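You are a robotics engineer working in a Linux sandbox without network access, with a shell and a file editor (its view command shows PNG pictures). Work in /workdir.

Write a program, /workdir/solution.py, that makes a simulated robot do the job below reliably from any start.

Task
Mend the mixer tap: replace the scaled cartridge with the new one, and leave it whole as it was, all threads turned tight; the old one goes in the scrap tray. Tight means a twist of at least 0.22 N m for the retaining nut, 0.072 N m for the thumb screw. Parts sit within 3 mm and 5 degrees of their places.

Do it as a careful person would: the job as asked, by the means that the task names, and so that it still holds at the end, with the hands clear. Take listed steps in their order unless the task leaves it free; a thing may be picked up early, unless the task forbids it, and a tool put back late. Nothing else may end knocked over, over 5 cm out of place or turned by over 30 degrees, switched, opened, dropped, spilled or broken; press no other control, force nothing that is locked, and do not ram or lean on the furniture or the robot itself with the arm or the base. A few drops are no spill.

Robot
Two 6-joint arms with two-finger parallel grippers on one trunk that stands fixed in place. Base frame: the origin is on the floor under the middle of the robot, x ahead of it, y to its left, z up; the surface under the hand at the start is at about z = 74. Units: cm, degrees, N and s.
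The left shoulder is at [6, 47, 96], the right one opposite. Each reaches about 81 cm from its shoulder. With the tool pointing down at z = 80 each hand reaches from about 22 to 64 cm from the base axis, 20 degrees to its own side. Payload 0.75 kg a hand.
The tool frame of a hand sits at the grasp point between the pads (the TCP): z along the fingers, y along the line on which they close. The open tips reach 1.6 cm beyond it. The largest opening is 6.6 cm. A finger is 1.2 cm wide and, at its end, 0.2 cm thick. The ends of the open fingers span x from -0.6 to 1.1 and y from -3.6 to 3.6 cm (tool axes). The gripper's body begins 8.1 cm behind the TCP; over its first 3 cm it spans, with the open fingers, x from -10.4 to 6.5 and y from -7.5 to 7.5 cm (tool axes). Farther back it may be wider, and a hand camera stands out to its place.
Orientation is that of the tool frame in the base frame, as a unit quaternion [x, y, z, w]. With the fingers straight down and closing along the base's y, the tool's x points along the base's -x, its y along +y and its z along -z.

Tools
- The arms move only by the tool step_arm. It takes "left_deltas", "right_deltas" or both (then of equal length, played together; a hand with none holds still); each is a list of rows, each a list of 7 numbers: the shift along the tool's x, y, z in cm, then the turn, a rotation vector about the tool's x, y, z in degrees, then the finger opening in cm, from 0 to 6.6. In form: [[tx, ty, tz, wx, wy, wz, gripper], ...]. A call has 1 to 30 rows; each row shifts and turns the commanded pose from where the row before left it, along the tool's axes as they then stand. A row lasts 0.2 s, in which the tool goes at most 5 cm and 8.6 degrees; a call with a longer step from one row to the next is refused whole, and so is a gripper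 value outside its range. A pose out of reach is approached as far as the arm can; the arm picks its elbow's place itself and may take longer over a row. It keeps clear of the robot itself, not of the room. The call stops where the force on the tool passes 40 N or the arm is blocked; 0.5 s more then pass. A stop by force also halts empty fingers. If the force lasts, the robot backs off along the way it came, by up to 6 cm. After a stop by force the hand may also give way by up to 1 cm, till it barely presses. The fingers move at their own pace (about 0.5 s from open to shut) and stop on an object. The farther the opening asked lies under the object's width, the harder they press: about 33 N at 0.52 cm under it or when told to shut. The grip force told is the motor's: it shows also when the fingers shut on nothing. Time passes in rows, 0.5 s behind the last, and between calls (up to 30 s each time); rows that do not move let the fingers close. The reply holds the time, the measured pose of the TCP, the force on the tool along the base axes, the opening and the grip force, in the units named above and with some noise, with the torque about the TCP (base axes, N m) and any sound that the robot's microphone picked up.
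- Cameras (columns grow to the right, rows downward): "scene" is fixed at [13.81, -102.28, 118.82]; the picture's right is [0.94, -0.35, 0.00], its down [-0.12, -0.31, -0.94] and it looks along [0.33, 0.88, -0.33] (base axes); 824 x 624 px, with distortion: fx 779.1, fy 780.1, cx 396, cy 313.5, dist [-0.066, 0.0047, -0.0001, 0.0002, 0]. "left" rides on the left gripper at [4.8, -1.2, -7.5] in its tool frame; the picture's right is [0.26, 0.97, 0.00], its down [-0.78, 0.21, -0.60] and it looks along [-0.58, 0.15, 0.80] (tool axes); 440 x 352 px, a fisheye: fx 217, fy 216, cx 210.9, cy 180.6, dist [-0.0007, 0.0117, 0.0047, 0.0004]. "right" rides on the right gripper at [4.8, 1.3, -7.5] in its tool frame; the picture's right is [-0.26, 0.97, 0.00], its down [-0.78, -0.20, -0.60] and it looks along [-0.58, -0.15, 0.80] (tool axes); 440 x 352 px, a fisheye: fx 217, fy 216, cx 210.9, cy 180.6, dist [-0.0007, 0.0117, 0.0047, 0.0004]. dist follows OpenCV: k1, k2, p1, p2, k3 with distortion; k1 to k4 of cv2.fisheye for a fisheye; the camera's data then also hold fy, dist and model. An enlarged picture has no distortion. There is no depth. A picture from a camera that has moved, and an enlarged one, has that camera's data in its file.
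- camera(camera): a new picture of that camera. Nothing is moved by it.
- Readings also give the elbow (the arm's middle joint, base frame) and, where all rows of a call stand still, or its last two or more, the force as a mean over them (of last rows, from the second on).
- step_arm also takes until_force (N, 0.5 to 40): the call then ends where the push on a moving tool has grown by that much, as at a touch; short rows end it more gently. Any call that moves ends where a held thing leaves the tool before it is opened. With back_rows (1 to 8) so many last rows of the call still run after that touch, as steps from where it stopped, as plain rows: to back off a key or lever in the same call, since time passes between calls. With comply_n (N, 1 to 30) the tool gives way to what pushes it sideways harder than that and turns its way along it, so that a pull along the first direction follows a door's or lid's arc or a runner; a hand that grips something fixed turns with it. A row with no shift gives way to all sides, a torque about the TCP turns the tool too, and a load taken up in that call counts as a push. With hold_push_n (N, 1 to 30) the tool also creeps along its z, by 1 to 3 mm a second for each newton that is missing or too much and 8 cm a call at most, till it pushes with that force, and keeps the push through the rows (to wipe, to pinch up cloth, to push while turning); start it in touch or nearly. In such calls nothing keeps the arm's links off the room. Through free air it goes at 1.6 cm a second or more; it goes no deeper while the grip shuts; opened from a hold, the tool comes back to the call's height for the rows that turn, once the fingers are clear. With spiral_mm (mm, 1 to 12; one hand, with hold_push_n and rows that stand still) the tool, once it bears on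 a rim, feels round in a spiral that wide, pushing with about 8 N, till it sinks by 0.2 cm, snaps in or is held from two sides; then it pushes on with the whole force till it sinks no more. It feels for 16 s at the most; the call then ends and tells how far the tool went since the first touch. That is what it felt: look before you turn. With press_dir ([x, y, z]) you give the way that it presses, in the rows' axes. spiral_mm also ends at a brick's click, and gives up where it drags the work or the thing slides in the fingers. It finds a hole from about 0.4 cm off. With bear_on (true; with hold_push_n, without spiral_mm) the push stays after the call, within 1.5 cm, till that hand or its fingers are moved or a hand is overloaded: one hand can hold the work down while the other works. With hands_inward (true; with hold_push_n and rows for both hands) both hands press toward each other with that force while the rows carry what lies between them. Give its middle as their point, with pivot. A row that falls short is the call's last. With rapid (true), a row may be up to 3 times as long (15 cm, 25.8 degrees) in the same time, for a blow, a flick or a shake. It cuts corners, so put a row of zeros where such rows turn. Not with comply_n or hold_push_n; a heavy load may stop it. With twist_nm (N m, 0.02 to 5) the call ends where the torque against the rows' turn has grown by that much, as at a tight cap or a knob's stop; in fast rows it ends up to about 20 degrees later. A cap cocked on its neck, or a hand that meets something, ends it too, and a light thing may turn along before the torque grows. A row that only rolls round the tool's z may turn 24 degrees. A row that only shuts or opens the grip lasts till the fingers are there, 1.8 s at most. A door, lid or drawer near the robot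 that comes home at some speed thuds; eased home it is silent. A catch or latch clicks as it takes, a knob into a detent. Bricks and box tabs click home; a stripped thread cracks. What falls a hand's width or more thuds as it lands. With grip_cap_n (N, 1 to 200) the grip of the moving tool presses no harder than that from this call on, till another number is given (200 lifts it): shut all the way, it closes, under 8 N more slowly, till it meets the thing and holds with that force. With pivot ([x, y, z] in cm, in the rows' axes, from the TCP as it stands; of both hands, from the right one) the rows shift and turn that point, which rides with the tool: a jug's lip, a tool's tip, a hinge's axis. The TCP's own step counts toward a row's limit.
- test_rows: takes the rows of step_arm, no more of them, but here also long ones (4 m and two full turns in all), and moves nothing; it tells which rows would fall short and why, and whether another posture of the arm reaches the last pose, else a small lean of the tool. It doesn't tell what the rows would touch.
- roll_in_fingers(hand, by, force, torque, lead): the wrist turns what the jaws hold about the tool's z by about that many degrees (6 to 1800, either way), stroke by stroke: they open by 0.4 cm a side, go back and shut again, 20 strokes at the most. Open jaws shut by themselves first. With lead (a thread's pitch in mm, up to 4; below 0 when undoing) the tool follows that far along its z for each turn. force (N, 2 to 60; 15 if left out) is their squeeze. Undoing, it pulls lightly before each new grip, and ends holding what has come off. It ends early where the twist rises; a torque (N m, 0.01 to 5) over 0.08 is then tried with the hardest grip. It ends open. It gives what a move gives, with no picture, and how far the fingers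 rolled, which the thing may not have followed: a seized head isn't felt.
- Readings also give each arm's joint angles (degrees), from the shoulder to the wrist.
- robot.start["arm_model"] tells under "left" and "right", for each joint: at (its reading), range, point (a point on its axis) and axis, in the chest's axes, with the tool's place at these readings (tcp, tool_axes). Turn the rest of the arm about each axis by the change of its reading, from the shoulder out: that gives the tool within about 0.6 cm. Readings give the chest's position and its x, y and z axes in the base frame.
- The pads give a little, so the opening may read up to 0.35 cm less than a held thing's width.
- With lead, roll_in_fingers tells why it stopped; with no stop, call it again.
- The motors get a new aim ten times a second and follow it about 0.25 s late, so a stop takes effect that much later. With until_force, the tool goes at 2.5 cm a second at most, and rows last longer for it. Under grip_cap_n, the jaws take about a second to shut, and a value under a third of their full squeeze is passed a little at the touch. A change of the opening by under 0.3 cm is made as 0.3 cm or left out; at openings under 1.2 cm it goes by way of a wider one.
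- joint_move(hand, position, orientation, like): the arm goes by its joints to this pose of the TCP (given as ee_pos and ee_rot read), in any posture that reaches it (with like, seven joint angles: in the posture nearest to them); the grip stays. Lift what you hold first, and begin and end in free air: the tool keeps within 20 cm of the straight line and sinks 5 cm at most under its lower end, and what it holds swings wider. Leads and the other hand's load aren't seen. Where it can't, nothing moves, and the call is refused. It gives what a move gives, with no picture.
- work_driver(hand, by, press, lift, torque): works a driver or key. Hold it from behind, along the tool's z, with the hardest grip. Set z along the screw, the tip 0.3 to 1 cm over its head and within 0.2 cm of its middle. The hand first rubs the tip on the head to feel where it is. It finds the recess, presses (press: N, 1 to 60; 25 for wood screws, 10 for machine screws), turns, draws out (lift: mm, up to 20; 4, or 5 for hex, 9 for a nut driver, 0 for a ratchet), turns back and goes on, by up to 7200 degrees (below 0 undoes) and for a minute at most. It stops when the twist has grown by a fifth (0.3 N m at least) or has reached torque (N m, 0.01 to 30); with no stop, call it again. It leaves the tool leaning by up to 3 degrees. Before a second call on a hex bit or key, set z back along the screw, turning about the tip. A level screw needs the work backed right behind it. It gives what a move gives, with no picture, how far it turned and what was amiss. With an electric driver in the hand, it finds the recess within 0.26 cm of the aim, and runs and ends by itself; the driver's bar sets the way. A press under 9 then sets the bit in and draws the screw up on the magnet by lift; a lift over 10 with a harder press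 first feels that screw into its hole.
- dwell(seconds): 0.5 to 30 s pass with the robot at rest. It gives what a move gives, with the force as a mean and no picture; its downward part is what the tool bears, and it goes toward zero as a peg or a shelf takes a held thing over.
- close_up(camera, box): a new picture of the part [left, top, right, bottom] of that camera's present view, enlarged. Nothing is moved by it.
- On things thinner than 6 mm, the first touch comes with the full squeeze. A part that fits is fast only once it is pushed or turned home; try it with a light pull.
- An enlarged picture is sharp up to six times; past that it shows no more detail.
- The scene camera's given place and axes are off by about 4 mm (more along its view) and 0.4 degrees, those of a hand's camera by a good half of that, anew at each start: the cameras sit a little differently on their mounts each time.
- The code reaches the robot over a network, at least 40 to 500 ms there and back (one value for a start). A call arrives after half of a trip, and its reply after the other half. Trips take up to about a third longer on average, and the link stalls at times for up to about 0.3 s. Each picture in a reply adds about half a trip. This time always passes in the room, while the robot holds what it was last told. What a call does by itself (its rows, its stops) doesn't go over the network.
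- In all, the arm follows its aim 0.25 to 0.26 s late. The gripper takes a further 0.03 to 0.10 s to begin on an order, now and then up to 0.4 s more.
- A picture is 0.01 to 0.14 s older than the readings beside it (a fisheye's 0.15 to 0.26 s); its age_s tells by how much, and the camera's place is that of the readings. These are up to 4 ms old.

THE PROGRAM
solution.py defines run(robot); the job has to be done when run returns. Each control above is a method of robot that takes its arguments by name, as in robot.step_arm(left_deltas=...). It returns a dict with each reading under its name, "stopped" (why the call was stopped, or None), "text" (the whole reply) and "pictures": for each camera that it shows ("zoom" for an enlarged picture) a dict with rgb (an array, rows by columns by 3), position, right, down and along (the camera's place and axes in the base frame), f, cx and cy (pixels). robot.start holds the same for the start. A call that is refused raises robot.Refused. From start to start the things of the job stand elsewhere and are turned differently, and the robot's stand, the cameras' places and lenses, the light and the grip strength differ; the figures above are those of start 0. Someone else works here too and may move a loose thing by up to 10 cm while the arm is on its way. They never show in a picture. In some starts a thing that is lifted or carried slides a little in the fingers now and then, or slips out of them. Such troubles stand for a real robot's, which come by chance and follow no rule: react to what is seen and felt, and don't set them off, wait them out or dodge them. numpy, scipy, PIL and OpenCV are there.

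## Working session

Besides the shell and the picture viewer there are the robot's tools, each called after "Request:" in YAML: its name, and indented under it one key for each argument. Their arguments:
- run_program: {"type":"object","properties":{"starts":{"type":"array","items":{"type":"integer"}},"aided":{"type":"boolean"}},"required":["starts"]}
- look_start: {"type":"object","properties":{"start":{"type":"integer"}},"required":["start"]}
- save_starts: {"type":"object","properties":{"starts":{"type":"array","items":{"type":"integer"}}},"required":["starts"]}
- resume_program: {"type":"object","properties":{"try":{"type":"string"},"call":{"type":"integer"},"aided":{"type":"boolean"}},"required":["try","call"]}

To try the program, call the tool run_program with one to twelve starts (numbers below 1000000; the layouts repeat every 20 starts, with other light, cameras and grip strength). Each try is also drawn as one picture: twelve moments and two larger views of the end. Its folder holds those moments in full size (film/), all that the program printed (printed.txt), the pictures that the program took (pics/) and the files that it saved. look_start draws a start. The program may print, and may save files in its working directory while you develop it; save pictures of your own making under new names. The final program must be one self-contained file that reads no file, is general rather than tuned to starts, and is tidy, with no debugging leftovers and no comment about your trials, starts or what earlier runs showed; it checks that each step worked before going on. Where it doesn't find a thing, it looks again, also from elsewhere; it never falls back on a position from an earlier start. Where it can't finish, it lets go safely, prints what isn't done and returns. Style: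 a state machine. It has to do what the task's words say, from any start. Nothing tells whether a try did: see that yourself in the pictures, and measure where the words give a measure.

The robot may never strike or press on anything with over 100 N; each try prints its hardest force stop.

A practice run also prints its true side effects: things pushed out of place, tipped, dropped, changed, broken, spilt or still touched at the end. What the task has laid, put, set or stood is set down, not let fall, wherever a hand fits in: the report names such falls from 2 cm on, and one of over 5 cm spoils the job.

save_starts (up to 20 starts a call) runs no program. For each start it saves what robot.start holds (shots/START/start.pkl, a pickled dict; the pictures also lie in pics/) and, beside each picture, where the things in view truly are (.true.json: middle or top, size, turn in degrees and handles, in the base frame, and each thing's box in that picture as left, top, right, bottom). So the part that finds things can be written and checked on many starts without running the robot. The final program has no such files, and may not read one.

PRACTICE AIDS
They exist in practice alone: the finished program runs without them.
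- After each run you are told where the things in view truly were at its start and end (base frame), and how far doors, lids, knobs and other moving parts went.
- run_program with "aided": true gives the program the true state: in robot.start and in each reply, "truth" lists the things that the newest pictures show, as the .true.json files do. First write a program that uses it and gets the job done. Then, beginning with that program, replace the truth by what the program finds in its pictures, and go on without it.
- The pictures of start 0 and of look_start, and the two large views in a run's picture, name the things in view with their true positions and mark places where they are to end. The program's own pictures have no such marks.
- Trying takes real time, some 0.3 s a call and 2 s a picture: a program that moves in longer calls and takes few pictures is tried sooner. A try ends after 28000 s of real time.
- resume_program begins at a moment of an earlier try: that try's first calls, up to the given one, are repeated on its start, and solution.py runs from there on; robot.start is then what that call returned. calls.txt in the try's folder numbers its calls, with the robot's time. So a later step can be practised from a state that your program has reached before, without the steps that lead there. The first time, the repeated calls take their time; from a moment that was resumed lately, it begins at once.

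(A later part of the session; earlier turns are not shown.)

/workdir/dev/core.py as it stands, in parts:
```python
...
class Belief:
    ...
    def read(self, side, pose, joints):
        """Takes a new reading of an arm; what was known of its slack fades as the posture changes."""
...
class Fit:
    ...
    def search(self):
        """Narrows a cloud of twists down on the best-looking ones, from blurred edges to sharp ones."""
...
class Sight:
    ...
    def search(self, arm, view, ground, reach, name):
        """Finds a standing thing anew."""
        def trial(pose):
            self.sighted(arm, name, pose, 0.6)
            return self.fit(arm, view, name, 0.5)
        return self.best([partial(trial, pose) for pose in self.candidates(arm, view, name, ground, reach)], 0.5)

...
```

View /tmp/m.jpg

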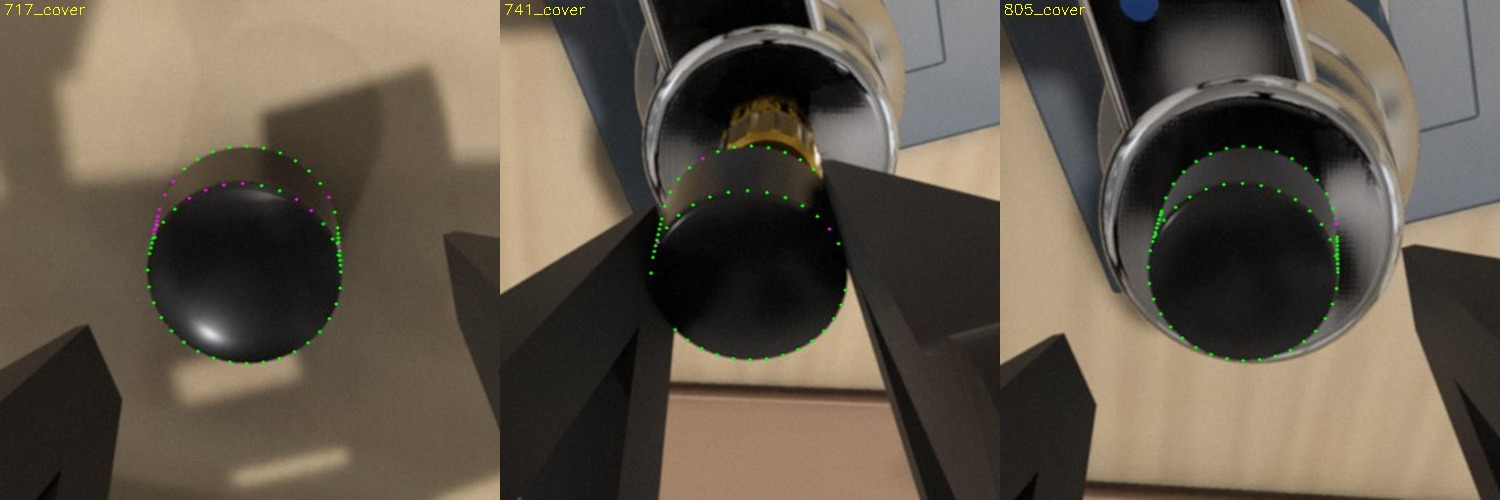

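Request:
run_program:
  starts: [112,113,114,115,116,117,118,119,120,121,122,123]
  aided: false

```text
start 112: the program ran to its end; ended at 1168 s after 671 calls; force stops 0; side effects: none; picture: runs/036_start112/film.png
truly, at the start (base frame, cm): mixer body middle [34.5, -15.4, 80.7], turned -158.0 degrees; new cartridge middle [47.6, -51.1, 77.7], turned -75.0 degrees; mixer lever middle [34.0, -14.1, 90.7], turned -158.0 degrees; dome shroud middle [35.3, -17.2, 87.8], turned -158.0 degrees; screw cover middle [35.3, -17.2, 92.2], turned -158.0 degrees; scrap top [37.7, 20.2, 74.4], turned -71.0 degrees; brown parts tray middle [37.8, -45.5, 74.8], turned -75.0 degrees; scrap tray middle [37.7, 20.2, 75.5], turned -71.0 degrees; tap leaflet middle [67.3, -11.7, 87.3], turned -94.0 degrees
truly, at the end (base frame, cm): mixer body middle [34.5, -15.4, 80.7], turned -158.0 degrees; new cartridge middle [35.3, -17.2, 87.7], turned -158.0 degrees; mixer lever middle [34.0, -14.1, 90.7], turned -158.0 degrees; dome shroud middle [35.3, -17.2, 87.8], turned -159.0 degrees; screw cover middle [35.3, -17.2, 92.2], turned -157.0 degrees; scaled cartridge middle [38.1, 18.9, 77.7], turned -129.0 degrees; scrap top [37.7, 20.2, 74.4], turned -71.0 degrees; brown parts tray middle [38.0, -45.4, 74.8], turned -75.0 degrees; scrap tray middle [37.7, 20.2, 75.5], turned -71.0 degrees

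start 113: the program ran to its end; ended at 1302 s after 701 calls; force stops 0; side effects: none; picture: runs/036_start113/film.png
truly, at the start (base frame, cm): mixer body middle [37.5, 0.1, 80.7], turned -161.0 degrees; new cartridge middle [54.6, -45.4, 77.7], turned -79.0 degrees; mixer lever middle [37.1, 1.4, 90.7], turned -161.0 degrees; dome shroud middle [38.2, -1.8, 87.8], turned -161.0 degrees; screw cover middle [38.2, -1.8, 92.2], turned -161.0 degrees; scrap top [39.7, 27.8, 74.4], turned -111.0 degrees; scrap tray middle [39.7, 27.8, 75.5], turned -111.0 degrees
truly, at the end (base frame, cm): mixer body middle [37.6, 0.1, 80.7], turned -161.0 degrees; mixer lever middle [37.2, 1.4, 90.7], turned -161.0 degrees; dome shroud middle [38.2, -1.8, 87.8], turned -134.0 degrees; screw cover middle [38.2, -1.8, 92.2], turned -165.0 degrees; scaled cartridge middle [39.3, 26.6, 77.7], turned -120.0 degrees; scrap top [39.7, 27.8, 74.4], turned -111.0 degrees; scrap tray middle [39.7, 27.8, 75.5], turned -111.0 degrees; brown parts tray middle [45.5, -38.9, 74.8], turned -79.0 degrees
fetch: the dome is not where it was

start 114: the program ran to its end; ended at 1264 s after 716 calls; force stops 0; side effects: none; picture: runs/036_start114/film.png
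truly, at the start (base frame, cm): mixer body middle [33.5, 2.2, 80.7], turned -136.0 degrees; new cartridge middle [46.2, -38.5, 77.7], turned -101.0 degrees; mixer lever middle [32.5, 3.2, 90.7], turned -136.0 degrees; dome shroud middle [34.8, 0.8, 87.8], turned -136.0 degrees; screw cover middle [34.8, 0.8, 92.2], turned -136.0 degrees; scrap top [37.7, 30.1, 74.4], turned -106.0 degrees; brown parts tray middle [39.8, -29.2, 74.8], turned -101.0 degrees; scrap tray middle [37.7, 30.1, 75.5], turned -106.0 degrees
truly, at the end (base frame, cm): mixer body middle [33.5, 2.0, 80.7], turned -137.0 degrees; new cartridge middle [34.8, 0.6, 87.7], turned -137.0 degrees; mixer lever middle [32.5, 3.0, 90.7], turned -137.0 degrees; dome shroud middle [34.8, 0.6, 87.8], turned -136.0 degrees; screw cover middle [34.8, 0.6, 92.2], turned -137.0 degrees; scaled cartridge middle [37.6, 28.7, 77.7], turned -118.0 degrees; scrap top [37.7, 30.1, 74.4], turned -106.0 degrees; scrap tray middle [37.7, 30.1, 75.5], turned -106.0 degrees; brown parts tray middle [39.9, -29.1, 74.8], turned -101.0 degrees

start 115: the program ran to its end; ended at 1040 s after 636 calls; force stops 0; side effects: none; picture: runs/036_start115/film.png
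truly, at the start (base frame, cm): mixer body middle [32.8, -17.8, 80.7], turned -102.0 degrees; new cartridge middle [50.0, -55.1, 77.7], turned -82.0 degrees; mixer lever middle [31.4, -17.6, 90.7], turned -102.0 degrees; dome shroud middle [34.7, -18.2, 87.8], turned -102.0 degrees; screw cover middle [34.7, -18.2, 92.2], turned -102.0 degrees; scrap top [35.8, 16.8, 74.4], turned -102.0 degrees; scrap tray middle [35.8, 16.8, 75.5], turned -102.0 degrees
truly, at the end (base frame, cm): mixer body middle [32.8, -17.9, 80.7], turned -102.0 degrees; new cartridge middle [34.7, -18.3, 87.7], turned -103.0 degrees; mixer lever middle [31.5, -17.5, 90.7], turned -103.0 degrees; dome shroud middle [34.7, -18.3, 87.8], turned -102.0 degrees; screw cover middle [34.7, -18.3, 92.2], turned -101.0 degrees; scaled cartridge middle [35.6, 15.3, 77.7], turned -135.0 degrees; scrap top [35.8, 16.7, 74.4], turned -102.0 degrees; brown parts tray middle [41.1, -48.2, 74.8], turned -83.0 degrees; scrap tray middle [35.8, 16.7, 75.5], turned -102.0 degrees

start 116: the program ran to its end; ended at 981 s after 679 calls; force stops 0; side effects: none; picture: runs/036_start116/film.png
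truly, at the start (base frame, cm): mixer body middle [36.8, -11.6, 80.7], turned -140.0 degrees; new cartridge middle [43.4, -53.2, 77.7], turned -105.0 degrees; mixer lever middle [35.9, -10.6, 90.7], turned -140.0 degrees; dome shroud middle [38.1, -13.1, 87.8], turned -140.0 degrees; screw cover middle [38.1, -13.1, 92.2], turned -140.0 degrees; scrap top [33.4, 22.9, 74.4], turned -73.0 degrees; brown parts tray middle [37.8, -43.4, 74.8], turned -105.0 degrees; scrap tray middle [33.4, 22.9, 75.5], turned -73.0 degrees; tap leaflet middle [67.1, -5.8, 87.3], turned -85.0 degrees
truly, at the end (base frame, cm): mixer body middle [36.8, -11.6, 80.7], turned -140.0 degrees; mixer lever middle [36.0, -10.6, 90.7], turned -140.0 degrees; dome shroud middle [38.1, -13.1, 87.8], turned -140.0 degrees; screw cover middle [38.1, -13.1, 92.2], turned -139.0 degrees; scaled cartridge middle [34.1, 21.7, 77.7], turned -130.0 degrees; scrap top [33.4, 22.9, 74.4], turned -73.0 degrees; brown parts tray middle [38.1, -43.3, 74.8], turned -106.0 degrees; scrap tray middle [33.4, 22.9, 75.5], turned -73.0 degrees

start 117: the program ran to its end; ended at 1106 s after 690 calls; force stops 0; side effects: none; picture: runs/036_start117/film.png
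truly, at the start (base frame, cm): mixer body middle [38.8, -13.3, 80.7], turned -115.0 degrees; new cartridge middle [54.8, -48.5, 77.7], turned -82.0 degrees; mixer lever middle [37.6, -12.7, 90.7], turned -115.0 degrees; dome shroud middle [40.6, -14.1, 87.8], turned -115.0 degrees; screw cover middle [40.6, -14.1, 92.2], turned -115.0 degrees; scrap top [40.5, 22.2, 74.4], turned -59.0 degrees; scrap tray middle [40.5, 22.2, 75.5], turned -59.0 degrees; brown parts tray middle [45.7, -41.7, 74.8], turned -82.0 degrees
truly, at the end (base frame, cm): mixer body middle [38.9, -13.3, 80.7], turned -115.0 degrees; mixer lever middle [37.7, -12.7, 90.7], turned -115.0 degrees; dome shroud middle [40.6, -14.1, 87.8], turned -111.0 degrees; screw cover middle [40.6, -14.1, 92.2], turned -114.0 degrees; scaled cartridge middle [41.3, 20.8, 77.7], turned -125.0 degrees; scrap top [40.5, 22.2, 74.4], turned -59.0 degrees; scrap tray middle [40.5, 22.2, 75.5], turned -59.0 degrees; brown parts tray middle [46.0, -41.6, 74.8], turned -82.0 degrees

start 118: the program ran to its end; ended at 1305 s after 700 calls; force stops 0; side effects: none; picture: runs/036_start118/film.png
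truly, at the start (base frame, cm): mixer body middle [39.1, -14.3, 80.7], turned -110.0 degrees; new cartridge middle [48.9, -56.1, 77.7], turned -86.0 degrees; mixer lever middle [37.7, -13.8, 90.7], turned -110.0 degrees; dome shroud middle [40.9, -15.0, 87.8], turned -110.0 degrees; screw cover middle [40.9, -15.0, 92.2], turned -110.0 degrees; scrap top [35.6, 20.2, 74.4], turned -90.0 degrees; scrap tray middle [35.6, 20.2, 75.5], turned -90.0 degrees
truly, at the end (base frame, cm): mixer body middle [39.1, -14.3, 80.7], turned -110.0 degrees; mixer lever middle [37.8, -13.7, 90.7], turned -111.0 degrees; dome shroud middle [40.9, -15.0, 87.8], turned -108.0 degrees; screw cover middle [40.9, -15.0, 92.2], turned -115.0 degrees; scaled cartridge middle [35.8, 18.4, 77.7], turned -132.0 degrees; scrap top [35.6, 20.2, 74.4], turned -90.0 degrees; scrap tray middle [35.6, 20.2, 75.5], turned -90.0 degrees; brown parts tray middle [40.5, -48.6, 74.8], turned -87.0 degrees
take_over: the old is not where it was

start 119: the program ran to its end; ended at 980 s after 672 calls; force stops 0; side effects: none; picture: runs/036_start119/film.png
truly, at the start (base frame, cm): mixer body middle [41.5, -8.7, 80.7], turned -157.0 degrees; new cartridge middle [45.8, -51.7, 77.7], turned -98.0 degrees; mixer lever middle [40.9, -7.4, 90.7], turned -157.0 degrees; dome shroud middle [42.2, -10.5, 87.8], turned -157.0 degrees; screw cover middle [42.2, -10.5, 92.2], turned -157.0 degrees; scrap top [37.0, 17.6, 74.4], turned -128.0 degrees; scrap tray middle [37.0, 17.6, 75.5], turned -128.0 degrees; brown parts tray middle [39.0, -42.7, 74.8], turned -98.0 degrees
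truly, at the end (base frame, cm): mixer body middle [41.5, -8.7, 80.7], turned -157.0 degrees; mixer lever middle [41.0, -7.4, 90.7], turned -158.0 degrees; dome shroud middle [42.3, -10.5, 87.8], turned -159.0 degrees; screw cover middle [42.3, -10.5, 92.2], turned -155.0 degrees; scaled cartridge middle [36.4, 16.7, 77.7], turned -134.0 degrees; scrap top [37.0, 17.6, 74.4], turned -128.0 degrees; brown parts tray middle [39.2, -42.5, 74.8], turned -98.0 degrees; scrap tray middle [37.0, 17.6, 75.5], turned -128.0 degrees

start 120: the program ran to its end; ended at 1073 s after 719 calls; force stops 0; side effects: none; picture: runs/036_start120/film.png
truly, at the start (base frame, cm): mixer body middle [39.0, -11.0, 80.7], turned -146.0 degrees; new cartridge middle [55.5, -55.8, 77.7], turned -88.0 degrees; mixer lever middle [38.2, -9.8, 90.7], turned -146.0 degrees; dome shroud middle [40.0, -12.6, 87.8], turned -146.0 degrees; screw cover middle [40.0, -12.6, 92.2], turned -146.0 degrees; scrap top [42.9, 16.4, 74.4], turned -79.0 degrees; scrap tray middle [42.9, 16.4, 75.5], turned -79.0 degrees
truly, at the end (base frame, cm): mixer body middle [39.0, -11.0, 80.7], turned -147.0 degrees; mixer lever middle [38.3, -9.9, 90.7], turned -147.0 degrees; dome shroud middle [40.1, -12.6, 87.8], turned -152.0 degrees; screw cover middle [40.1, -12.6, 92.2], turned -146.0 degrees; scaled cartridge middle [43.4, 14.8, 77.7], turned -129.0 degrees; scrap top [42.9, 16.4, 74.4], turned -79.0 degrees; brown parts tray middle [47.3, -48.1, 74.8], turned -88.0 degrees; scrap tray middle [42.9, 16.4, 75.5], turned -79.0 degrees

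start 121: the program ran to its end; ended at 1137 s after 689 calls; force stops 0; side effects: none; picture: runs/036_start121/film.png
truly, at the start (base frame, cm): mixer body middle [40.0, -13.9, 80.7], turned -102.0 degrees; new cartridge middle [49.6, -63.2, 77.7], turned -85.0 degrees; mixer lever middle [38.6, -13.6, 90.7], turned -102.0 degrees; dome shroud middle [41.9, -14.3, 87.8], turned -102.0 degrees; screw cover middle [41.9, -14.3, 92.2], turned -102.0 degrees; scrap top [35.3, 8.7, 74.4], turned -87.0 degrees; scrap tray middle [35.3, 8.7, 75.5], turned -87.0 degrees; tap leaflet middle [67.6, -28.2, 87.3], turned -92.0 degrees
truly, at the end (base frame, cm): mixer body middle [40.2, -14.1, 80.7], turned -104.0 degrees; mixer lever middle [38.8, -13.8, 90.7], turned -104.0 degrees; dome shroud middle [42.1, -14.6, 87.8], turned -105.0 degrees; screw cover middle [42.1, -14.6, 92.2], turned -99.0 degrees; scaled cartridge middle [35.7, 7.3, 77.7], turned -145.0 degrees; scrap top [35.3, 8.7, 74.4], turned -87.0 degrees; brown parts tray middle [41.2, -55.9, 74.8], turned -86.0 degrees; scrap tray middle [35.3, 8.7, 75.5], turned -87.0 degrees; tap leaflet middle [67.6, -28.2, 87.3], turned -92.0 degrees

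start 122: the program ran to its end; ended at 1231 s after 816 calls; force stops 0; side effects: none; picture: runs/036_start122/film.png
truly, at the start (base frame, cm): mixer body middle [37.7, 0.2, 80.7], turned -95.0 degrees; new cartridge middle [48.0, -47.1, 77.7], turned -105.0 degrees; mixer lever middle [36.3, 0.3, 90.7], turned -95.0 degrees; dome shroud middle [39.6, 0.0, 87.8], turned -95.0 degrees; screw cover middle [39.6, 0.0, 92.2], turned -95.0 degrees; scrap top [39.2, 26.3, 74.4], turned -111.0 degrees; scrap tray middle [39.2, 26.3, 75.5], turned -111.0 degrees
truly, at the end (base frame, cm): mixer body middle [38.4, -0.8, 80.7], turned -104.0 degrees; new cartridge middle [40.4, -1.2, 87.7], turned -104.0 degrees; mixer lever middle [37.1, -0.3, 90.7], turned -105.0 degrees; dome shroud middle [40.3, -1.2, 87.8], turned -103.0 degrees; screw cover middle [40.3, -1.2, 92.2], turned -106.0 degrees; scaled cartridge middle [38.7, 24.9, 77.7], turned -121.0 degrees; scrap top [39.2, 26.3, 74.4], turned -111.0 degrees; scrap tray middle [39.2, 26.3, 75.5], turned -111.0 degrees; brown parts tray middle [42.6, -37.3, 74.8], turned -105.0 degrees

start 123: the program ran to its end; ended at 1164 s after 721 calls; force stops 0; side effects: none; picture: runs/036_start123/film.png
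truly, at the start (base frame, cm): mixer body middle [41.6, -12.6, 80.7], turned -159.0 degrees; new cartridge middle [53.4, -53.6, 77.7], turned -87.0 degrees; mixer lever middle [41.1, -11.3, 90.7], turned -159.0 degrees; dome shroud middle [42.3, -14.4, 87.8], turned -159.0 degrees; screw cover middle [42.3, -14.4, 92.2], turned -159.0 degrees; scrap top [45.0, 18.3, 74.4], turned -62.0 degrees; scrap tray middle [45.0, 18.3, 75.5], turned -62.0 degrees; brown parts tray middle [44.9, -46.1, 74.8], turned -87.0 degrees
truly, at the end (base frame, cm): mixer body middle [41.5, -12.6, 80.7], turned -159.0 degrees; mixer lever middle [41.1, -11.3, 90.7], turned -159.0 degrees; dome shroud middle [42.2, -14.4, 87.8], turned -159.0 degrees; screw cover middle [42.2, -14.4, 92.2], turned -162.0 degrees; scaled cartridge middle [46.0, 16.7, 77.7], turned -126.0 degrees; scrap top [45.0, 18.2, 74.4], turned -62.0 degrees; brown parts tray middle [45.1, -46.1, 74.8], turned -87.0 degrees; scrap tray middle [45.0, 18.2, 75.5], turned -62.0 degrees
take_over: the old is not where it was
```

```bash
cd /workdir/runs; ls 036_start112 036_start112/film; cat 036_start1*/printed.txt; python3 -c "
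from PIL import Image
print(Image.open('036_start112/film.png').size)"; tail -3 036_start112/calls.txt; cmp 036_start112/solution.py ../solution.py && echo same
```

```text
036_start112:
calls.txt
film
film.png
pics
printed.txt
solution.py

036_start112/film:
00_0s.png
01_52s.png
02_91s.png
03_131s.png
04_189s.png
05_265s.png
06_411s.png
07_573s.png
08_747s.png
09_874s.png
10_1024s.png
11_1168s.png
fetch: the dome is not where it was
take_over: the old is not where it was
take_over: the old is not where it was
(1280, 1000)
669 1162.4 s close_up
670 1166.9 s step_arm
671 1168.1 s step_arm
same
```

View /workdir/runs/036_start122/film.png

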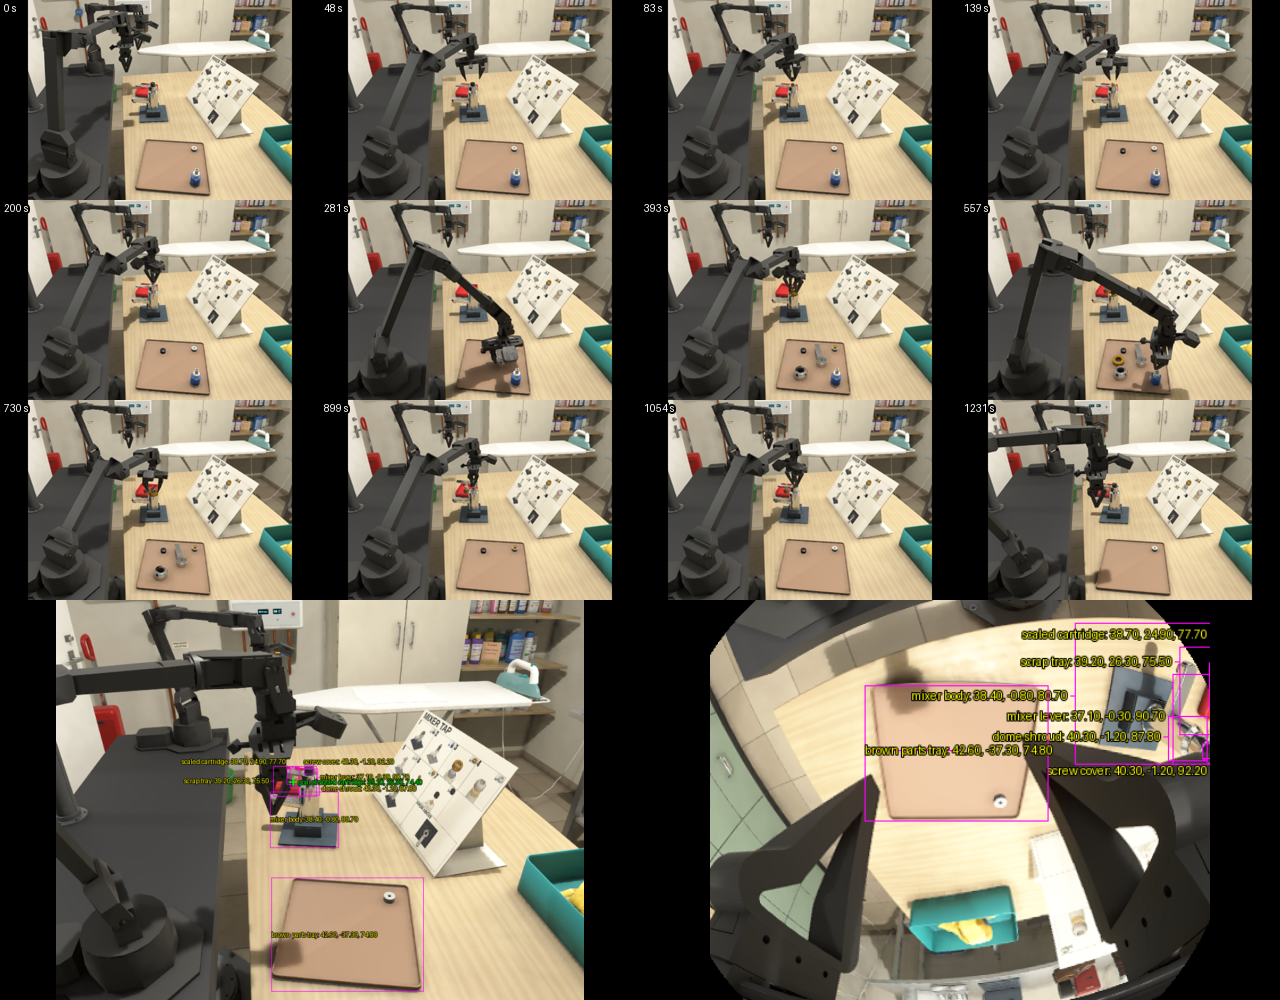

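```bash
cd /workdir/runs; ls 036_start112/pics | tail -6; python3 - <<'E'
import glob,cv2,numpy as np
ims=[];ims2=[]
for s in range(112,124):
    p=sorted(glob.glob(f'036_start{s}/pics/*.png')+glob.glob(f'036_start{s}/pics/*.jpg'))
    i=cv2.resize(cv2.imread(p[-2]),(330,330)); cv2.putText(i,str(s),(4,18),0,.6,(0,255,255),2); ims.append(i)
    j=cv2.imread(sorted(glob.glob(f'036_start{s}/film/*.png'))[-1]); j=cv2.resize(j,(400,303)); cv2.putText(j,str(s),(4,18),0,.6,(0,255,255),2); ims2.append(j)
cv2.imwrite('/tmp/m.jpg',np.vstack([np.hstack(ims[k:k+4]) for k in (0,4,8)]))
cv2.imwrite('/tmp/m2.jpg',np.vstack([np.hstack(ims2[k:k+4]) for k in (0,4,8)]))
E
```

```text
723_zoom.json
723_zoom.png
725_zoom.json
725_zoom.png
726_zoom.json
726_zoom.png
```

View /tmp/m.jpg

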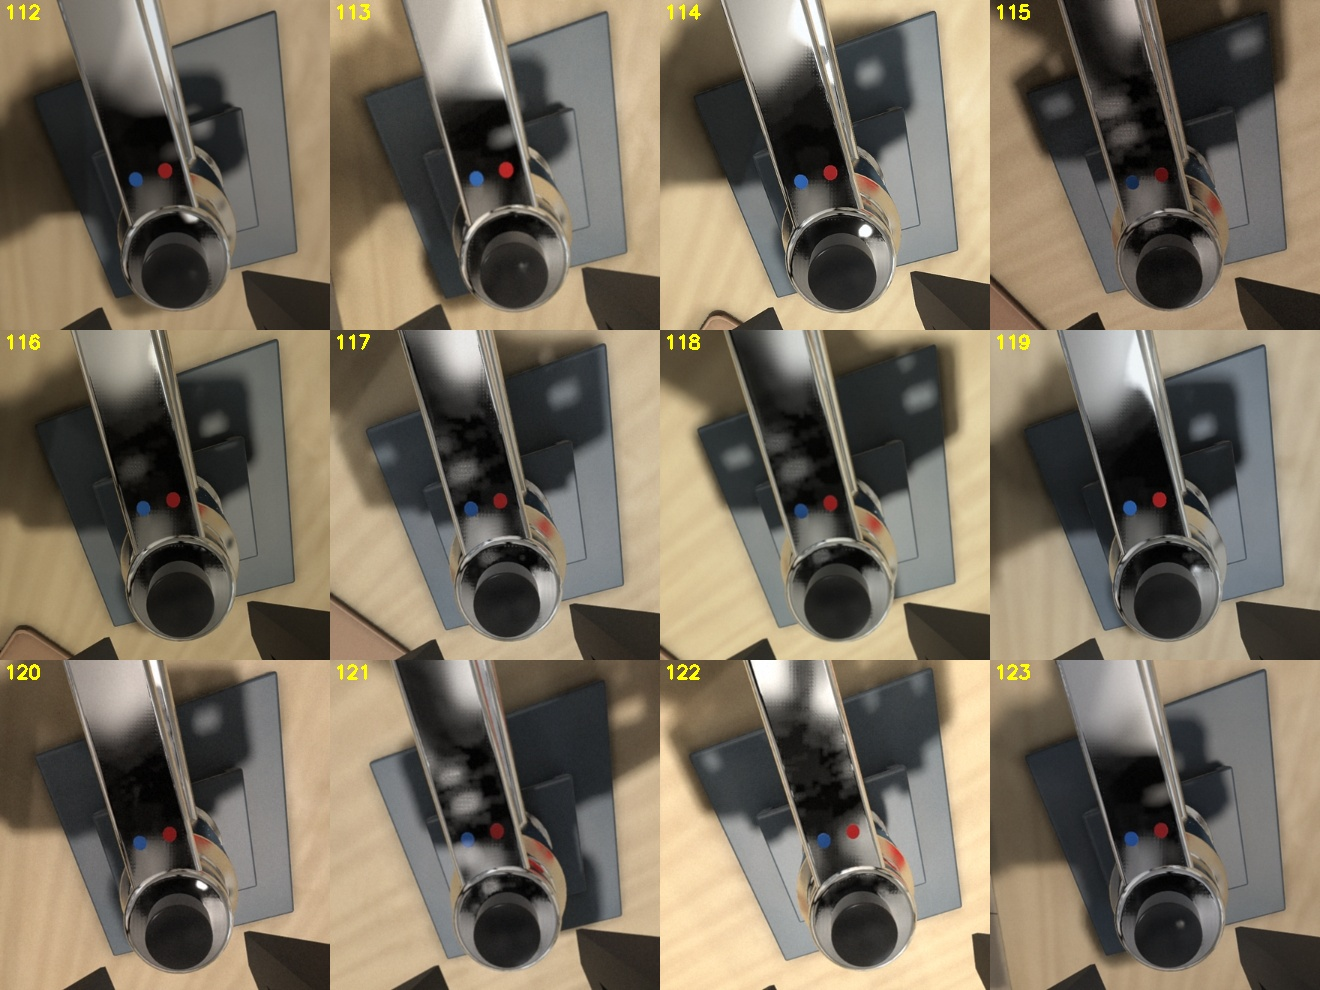

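View /tmp/m2.jpg

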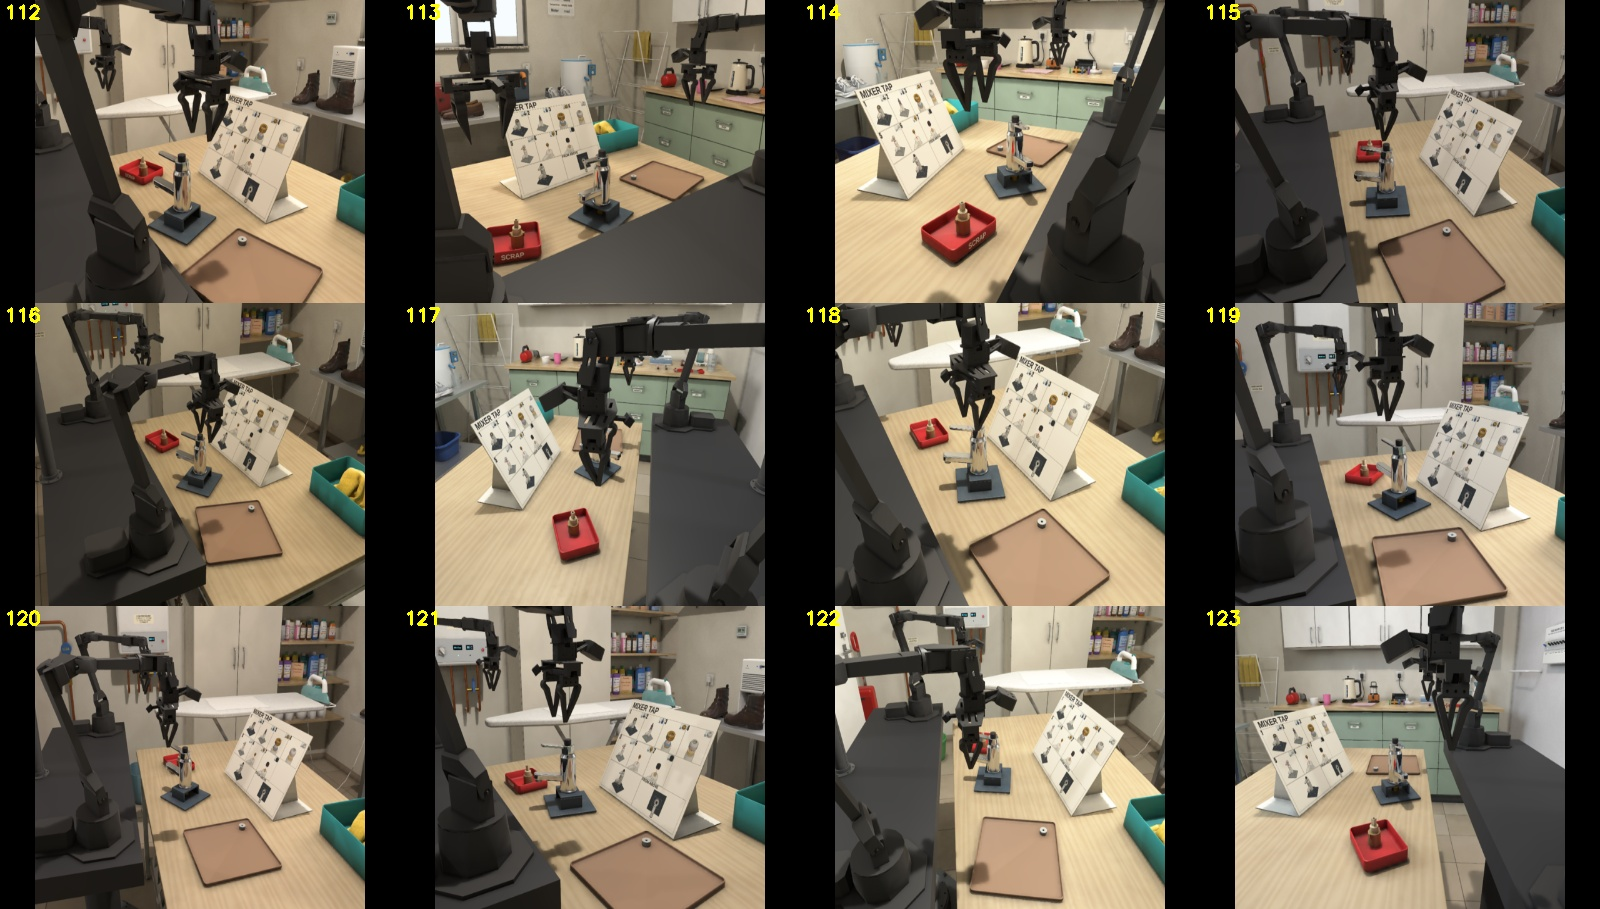

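```bash
cd /workdir/runs; for r in 034_start83 034_start93 034_start94 033_start85 033_start87 031_start61 031_start62 031_start63 031_start66 031_start69 031_start71 031_start72 031_start73; do echo "== $r"; awk '/tighten right/{printf "\n%s: ",$NF} /probe/{for(i=1;i<=NF;i++) if($i=="Tz"){printf "%s ",$(i+1)}; sq=$(NF)} END{print " squeeze",sq}' $r/log.txt; done; grep -n "tighten right screw" -B8 -A26 034_start93/log.txt | cut -c1-150 | tail -50
```

```text
== 034_start83

nut: 0.17 0.27 0.29 0.41 0.46 0.5 
screw: 0.09 0.08 0.1 0.11 0.09 0.15 0.14 0.16  squeeze 32.5
== 034_start93

nut: 0.28 0.31 0.4 0.5 
screw: 0.09 0.08 0.13 0.14 0.15 0.14 0.08 0.15  squeeze 33.2
== 034_start94

nut: 0.26 0.3 0.42 0.53 
screw: 0.08 0.09 0.13 0.13 0.12 0.16 0.1 0.12  squeeze 32.9
== 033_start85

nut: 0.28 0.32 0.41 0.51 
screw: 0.06 0.07 0.11 0.13 0.12 0.16 0.14 0.14  squeeze 33.4
== 033_start87

nut: 0.27 0.28 0.34 0.36 0.5 0.56 
screw: 0.12 0.08 0.04 0.12 0.12 0.16 0.18 0.09  squeeze 32.7
== 031_start61
 squeeze 
== 031_start62
 squeeze 
== 031_start63
 squeeze 
== 031_start66
 squeeze 
== 031_start69
 squeeze 
== 031_start71
 squeeze 
== 031_start72
 squeeze 
== 031_start73
 squeeze 
703-[751 1145s]   close_on right screw -> p[37.59 -1.18 93.41] F[ 5.1  7.8 -0.7] Tz 0.0 q6 -162.1 w 1.42 32.4  
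704-[753 1152s]   roll 324.09 -> p[37.59 -1.2  93.37] F[ 0.3  0.4 -4.3] Tz 0.03 q6 161.3 w 1.42 33.3  
705-[756 1158s]   roll -323.61 -> p[37.66 -0.98 94.87] F[ 8.3 13.8  1.1] Tz -0.01 q6 -161.5 w 2.72 0.1  
706-[757 1158s]    fit tap OK n 119 share 1.00 1.00 sur 6.4 [-0.    0.03  0.04  0.2   0.03  2.28]
707-[757 1158s]    fit screw OK n 53 share 0.72 sur 0.8 [ 0.01 -0.03  0.01 -0.01 -0.01 -0.01]
708-[759 1160s]   settle 1.6 -> True [ 0.02  0.03 -0.11  0.42 -0.04  0.1 ] elbow 43
709-[760 1161s]   close_on right screw -> p[37.7  -1.1  93.32] F[ -7.  -10.6  -0.3] Tz 0.0 q6 -161.8 w 1.42 33.3  
710-[762 1171s]   roll 323.84 -> p[37.67 -1.11 93.25] F[0.3 0.4 3.5] Tz 0.12 q6 160.6 w 1.42 32.8  
711:[762 1171s] tighten right screw
712-[765 1175s]   roll -61.49 -> p[37.64 -1.24 94.14] F[ 7.2 11.8  0.5] Tz -0.02 q6 100.2 w 2.72 0.0  
713-[766 1175s]    fit tap OK n 136 share 0.99 0.99 sur 6.5 [ 0.01 -0.05  0.11 -0.25 -0.02 -2.28]
714-[766 1175s]    fit screw OK n 53 share 0.83 sur 0.5 [ 0.01 -0.02  0.01 -0.01  0.03 -0.  ]
715-[768 1177s]   settle 1.6 -> True [ 0.03  0.03 -0.14  0.11  0.25 -0.06] elbow 43
716-[769 1178s]   close_on right screw -> p[37.64 -1.12 93.21] F[ -6.8 -10.7  -1.1] Tz 0.04 q6 100.1 w 1.42 33.1  
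717-[770 1180s]   probe p[37.64 -1.13 93.21] F[ -9.  -12.5  -0.7] Tz 0.09 q6 103.3 w 1.42 32.9  
718-[771 1181s]   probe p[37.65 -1.11 93.2 ] F[2.4 2.4 7.9] Tz 0.08 q6 107.3 w 1.42 33.3  
719-[772 1182s]   probe p[37.64 -1.1  93.19] F[1.7 2.3 8.1] Tz 0.13 q6 111.4 w 1.42 33.3  
720-[773 1183s]   probe p[37.64 -1.09 93.19] F[0.1 0.5 6.1] Tz 0.14 q6 115.2 w 1.42 32.7  
721-[774 1184s]   probe p[37.62 -1.08 93.19] F[ -9.2 -13.3  -0.1] Tz 0.15 q6 119.2 w 1.42 32.7  
722-[775 1185s]   probe p[37.61 -1.06 93.18] F[ 0.  -0.3  5.5] Tz 0.14 q6 122.8 w 1.39 33.2  
723-[776 1186s]   probe p[37.6  -1.02 93.17] F[2.7 4.8 6.6] Tz 0.08 q6 127.2 w 1.4 32.8  
724-[777 1188s]   probe p[37.6  -1.02 93.18] F[-2.  -4.5  1. ] Tz 0.15 q6 131.3 w 1.39 33.2  
725-[781 1192s]    fit screw OK n 53 share 0.77 sur 1.1 [-0.03 -0.    0.05 -0.   -0.1  -0.  ]
726-[781 1192s]    truth screw [38.1, -1.8, 91.5] [90.5, 92.4] yaw 179.0 tilt 0 | belief [37.63 -1.15 91.51] yaw -159 tilt 0.0
727-[781 1192s] == STATE resume ['new', 'nut', 'dome', 'lever', 'screw'] 138 MB 21:36:41
728-[781 1192s] == STATE fetch ['new', 'nut', 'dome', 'lever', 'screw'] 138 MB 21:36:41
729-[782 1193s] approach right cover -90
730-[782 1193s]   choose_grip right cover -90 -> [-90   0   0] wt -111 room 4.0
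731-[784 1198s]    fit cover OK n 69 share 0.93 0.91 sur 3.6 [-0.14 -0.03 -0.08  0.49 -0.04  0.  ]
732-[784 1198s]    truth cover [44.2, -33.2, 75.1] [74.4, 75.8] yaw 179.0 tilt 0 | belief [ 44.01 -32.65  74.39] yaw 179 tilt 0.0
733-[784 1198s]   choose_grip right cover -90 -> [-90   0   0] wt -111 room 4.0
734-[787 1202s]   settle 1.6 -> True [ 0.06 -0.05 -0.03  0.03  0.08  0.16] elbow 107
735-[788 1203s]   close_on right cover -> p[ 44.1  -32.7   76.27] F[-0.3  0.2  0.2] Tz 0.02 q6 110.4 w 2.21 33.5  
736-[791 1206s]   creep 0.5 15 -> True p[ 44.27 -32.7   76.87] F[ 7.3  2.7 -4.8] Tz -0.05 q6 110.4 w 2.21 32.7  
737-[793 1208s]    fit cover OK n 44 share 0.93 sur 2.2 [ 0.    0.04 -0.01  1.44 -0.14  0.06]
```

```bash
cd /workdir/runs; for r in 034_start83 034_start93 034_start94 033_start85 033_start87 026_start0 026_start10 026_start13 026_start14 026_start15 026_start16 026_start17 026_start18 026_start19 026_start2 026_start4; do python3 - $r <<'E'
import sys,re
L=open(sys.argv[1]+'/log.txt').read().split('\n'); out=[]
for part in ('nut','screw'):
    t=[(i,float(re.search(r'yaw (\S+) tilt',l).group(1))) for i,l in enumerate(L) if f'truth {part} [' in l]
    k=[i for i,l in enumerate(L) if f'tighten right {part}' in l]
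    if not k: continue
    after=[y for i,y in t if i>k[-1]]
    if after: out.append(f'{part}: found {t[0][1]:.0f} end {after[0]:.0f} diff {(after[0]-t[0][1]+180)%360-180:.0f}')
print(sys.argv[1],*out,sep=' | ')
E
done
```

```text
034_start83 | nut: found -159 end -134 diff 25 | screw: found -159 end 179 diff -22
034_start93 | nut: found -160 end -139 diff 21 | screw: found -160 end 179 diff -21
034_start94 | nut: found -136 end -110 diff 26 | screw: found -136 end -159 diff -23
033_start85 | nut: found -175 end 77 diff -108 | screw: found -175 end 166 diff -19
033_start87 | nut: found -153 end -130 diff 23 | screw: found -153 end -173 diff -20
026_start0 | nut: found -146 end -93 diff 53 | screw: found -146 end -170 diff -24
026_start10 | nut: found -118 end -91 diff 27 | screw: found -118 end -141 diff -23
026_start13 | nut: found -161 end -112 diff 49 | screw: found -161 end 176 diff -23
026_start14 | nut: found -135 end -115 diff 20 | screw: found -136 end 165 diff -59
026_start15 | nut: found -102 end -76 diff 26 | screw: found -102 end -123 diff -21
026_start16 | nut: found -140 end -113 diff 27 | screw: found -140 end -156 diff -16
026_start17 | nut: found -115 end -87 diff 28 | screw: found -115 end -139 diff -24
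026_start18 | nut: found -111 end -88 diff 23 | screw: found -112 end -135 diff -23
026_start19 | nut: found -157 end -129 diff 28 | screw: found -157 end -177 diff -20
026_start2 | nut: found -97 end -74 diff 23 | screw: found -97 end -110 diff -13
026_start4 | nut: found -132 end -105 diff 27 | screw: found -132 end -154 diff -22
```

```bash
cd /workdir/runs; for r in $(ls -d 0{19,2?,3?}_start* | tr '\n' ' '); do [ -f $r/log.txt ] && python3 - $r <<'E'
import sys,re,numpy as np
T=open(sys.argv[1]+'/log.txt').read()
k=T.rfind('tighten right screw')
if k>0:
    P=re.findall(r'probe .* Tz (\S+) q6 (\S+) w (\S+) (\S+)',T[k:])
    j=T.rfind('screw_in right screw'); R=re.findall(r'roll (\S+) -> .* Tz (\S+) q6 \S+ w (\S+)',T[j:k])
    run=[float(t) for a,t,w in R if float(a)>0 and float(w)<2]
    if P:
        P=np.array(P,float); print(sys.argv[1],'grip %.0f'%P[:,3].mean(),'n',len(P),'mean %.3f last5 %.3f'%(P[:,0].mean(),P[-5:,0].mean()),'run-in',run)
E
done | sort -k3 -n
```

```text
026_start2 grip 29 n 8 mean 0.120 last5 0.138 run-in [0.06, 0.01, 0.02, 0.04, -0.09]
026_start16 grip 31 n 8 mean 0.122 last5 0.154 run-in [0.03, 0.01, 0.01, 0.02, 0.08]
026_start18 grip 32 n 8 mean 0.134 last5 0.136 run-in [0.01, 0.03, 0.0, 0.06, -0.07]
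020_start25 grip 33 n 28 mean 0.140 last5 0.174 run-in [0.02, 0.04, 0.01, 0.0, 0.02, 0.02]
026_start0 grip 33 n 8 mean 0.113 last5 0.128 run-in [0.0, 0.01, 0.05, 0.0, 0.06]
026_start10 grip 33 n 8 mean 0.107 last5 0.120 run-in [0.01, -0.01, 0.02, 0.02, -0.05]
026_start13 grip 33 n 8 mean 0.128 last5 0.142 run-in [-0.02, 0.02, 0.02, 0.01, 0.11]
026_start14 grip 33 n 15 mean 0.067 last5 0.126 run-in [0.03, 0.05, 0.05, 0.02, -0.01]
026_start15 grip 33 n 8 mean 0.134 last5 0.154 run-in [0.01, 0.05, 0.05, 0.03, 0.03]
026_start17 grip 33 n 8 mean 0.120 last5 0.140 run-in [-0.01, -0.02, 0.01, -0.02, 0.1]
026_start19 grip 33 n 8 mean 0.113 last5 0.128 run-in [0.03, 0.06, 0.01, 0.03, 0.11]
026_start22 grip 33 n 8 mean 0.144 last5 0.148 run-in [0.01, 0.02, 0.03, 0.01, -0.04]
026_start4 grip 33 n 8 mean 0.116 last5 0.112 run-in [0.04, 0.01, -0.03, 0.06, 0.11]
033_start85 grip 33 n 8 mean 0.116 last5 0.138 run-in [0.03, 0.05, 0.01, 0.01, 0.08]
033_start87 grip 33 n 8 mean 0.114 last5 0.134 run-in [0.01, 0.04, 0.0, 0.02, 0.13]
034_start83 grip 33 n 8 mean 0.115 last5 0.130 run-in [0.07, 0.02, -0.04, 0.03, 0.03]
034_start93 grip 33 n 8 mean 0.120 last5 0.132 run-in [0.0, 0.02, 0.02, 0.03, 0.12]
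034_start94 grip 33 n 8 mean 0.116 last5 0.126 run-in [0.02, 0.04, 0.04, 0.01, 0.09]
```

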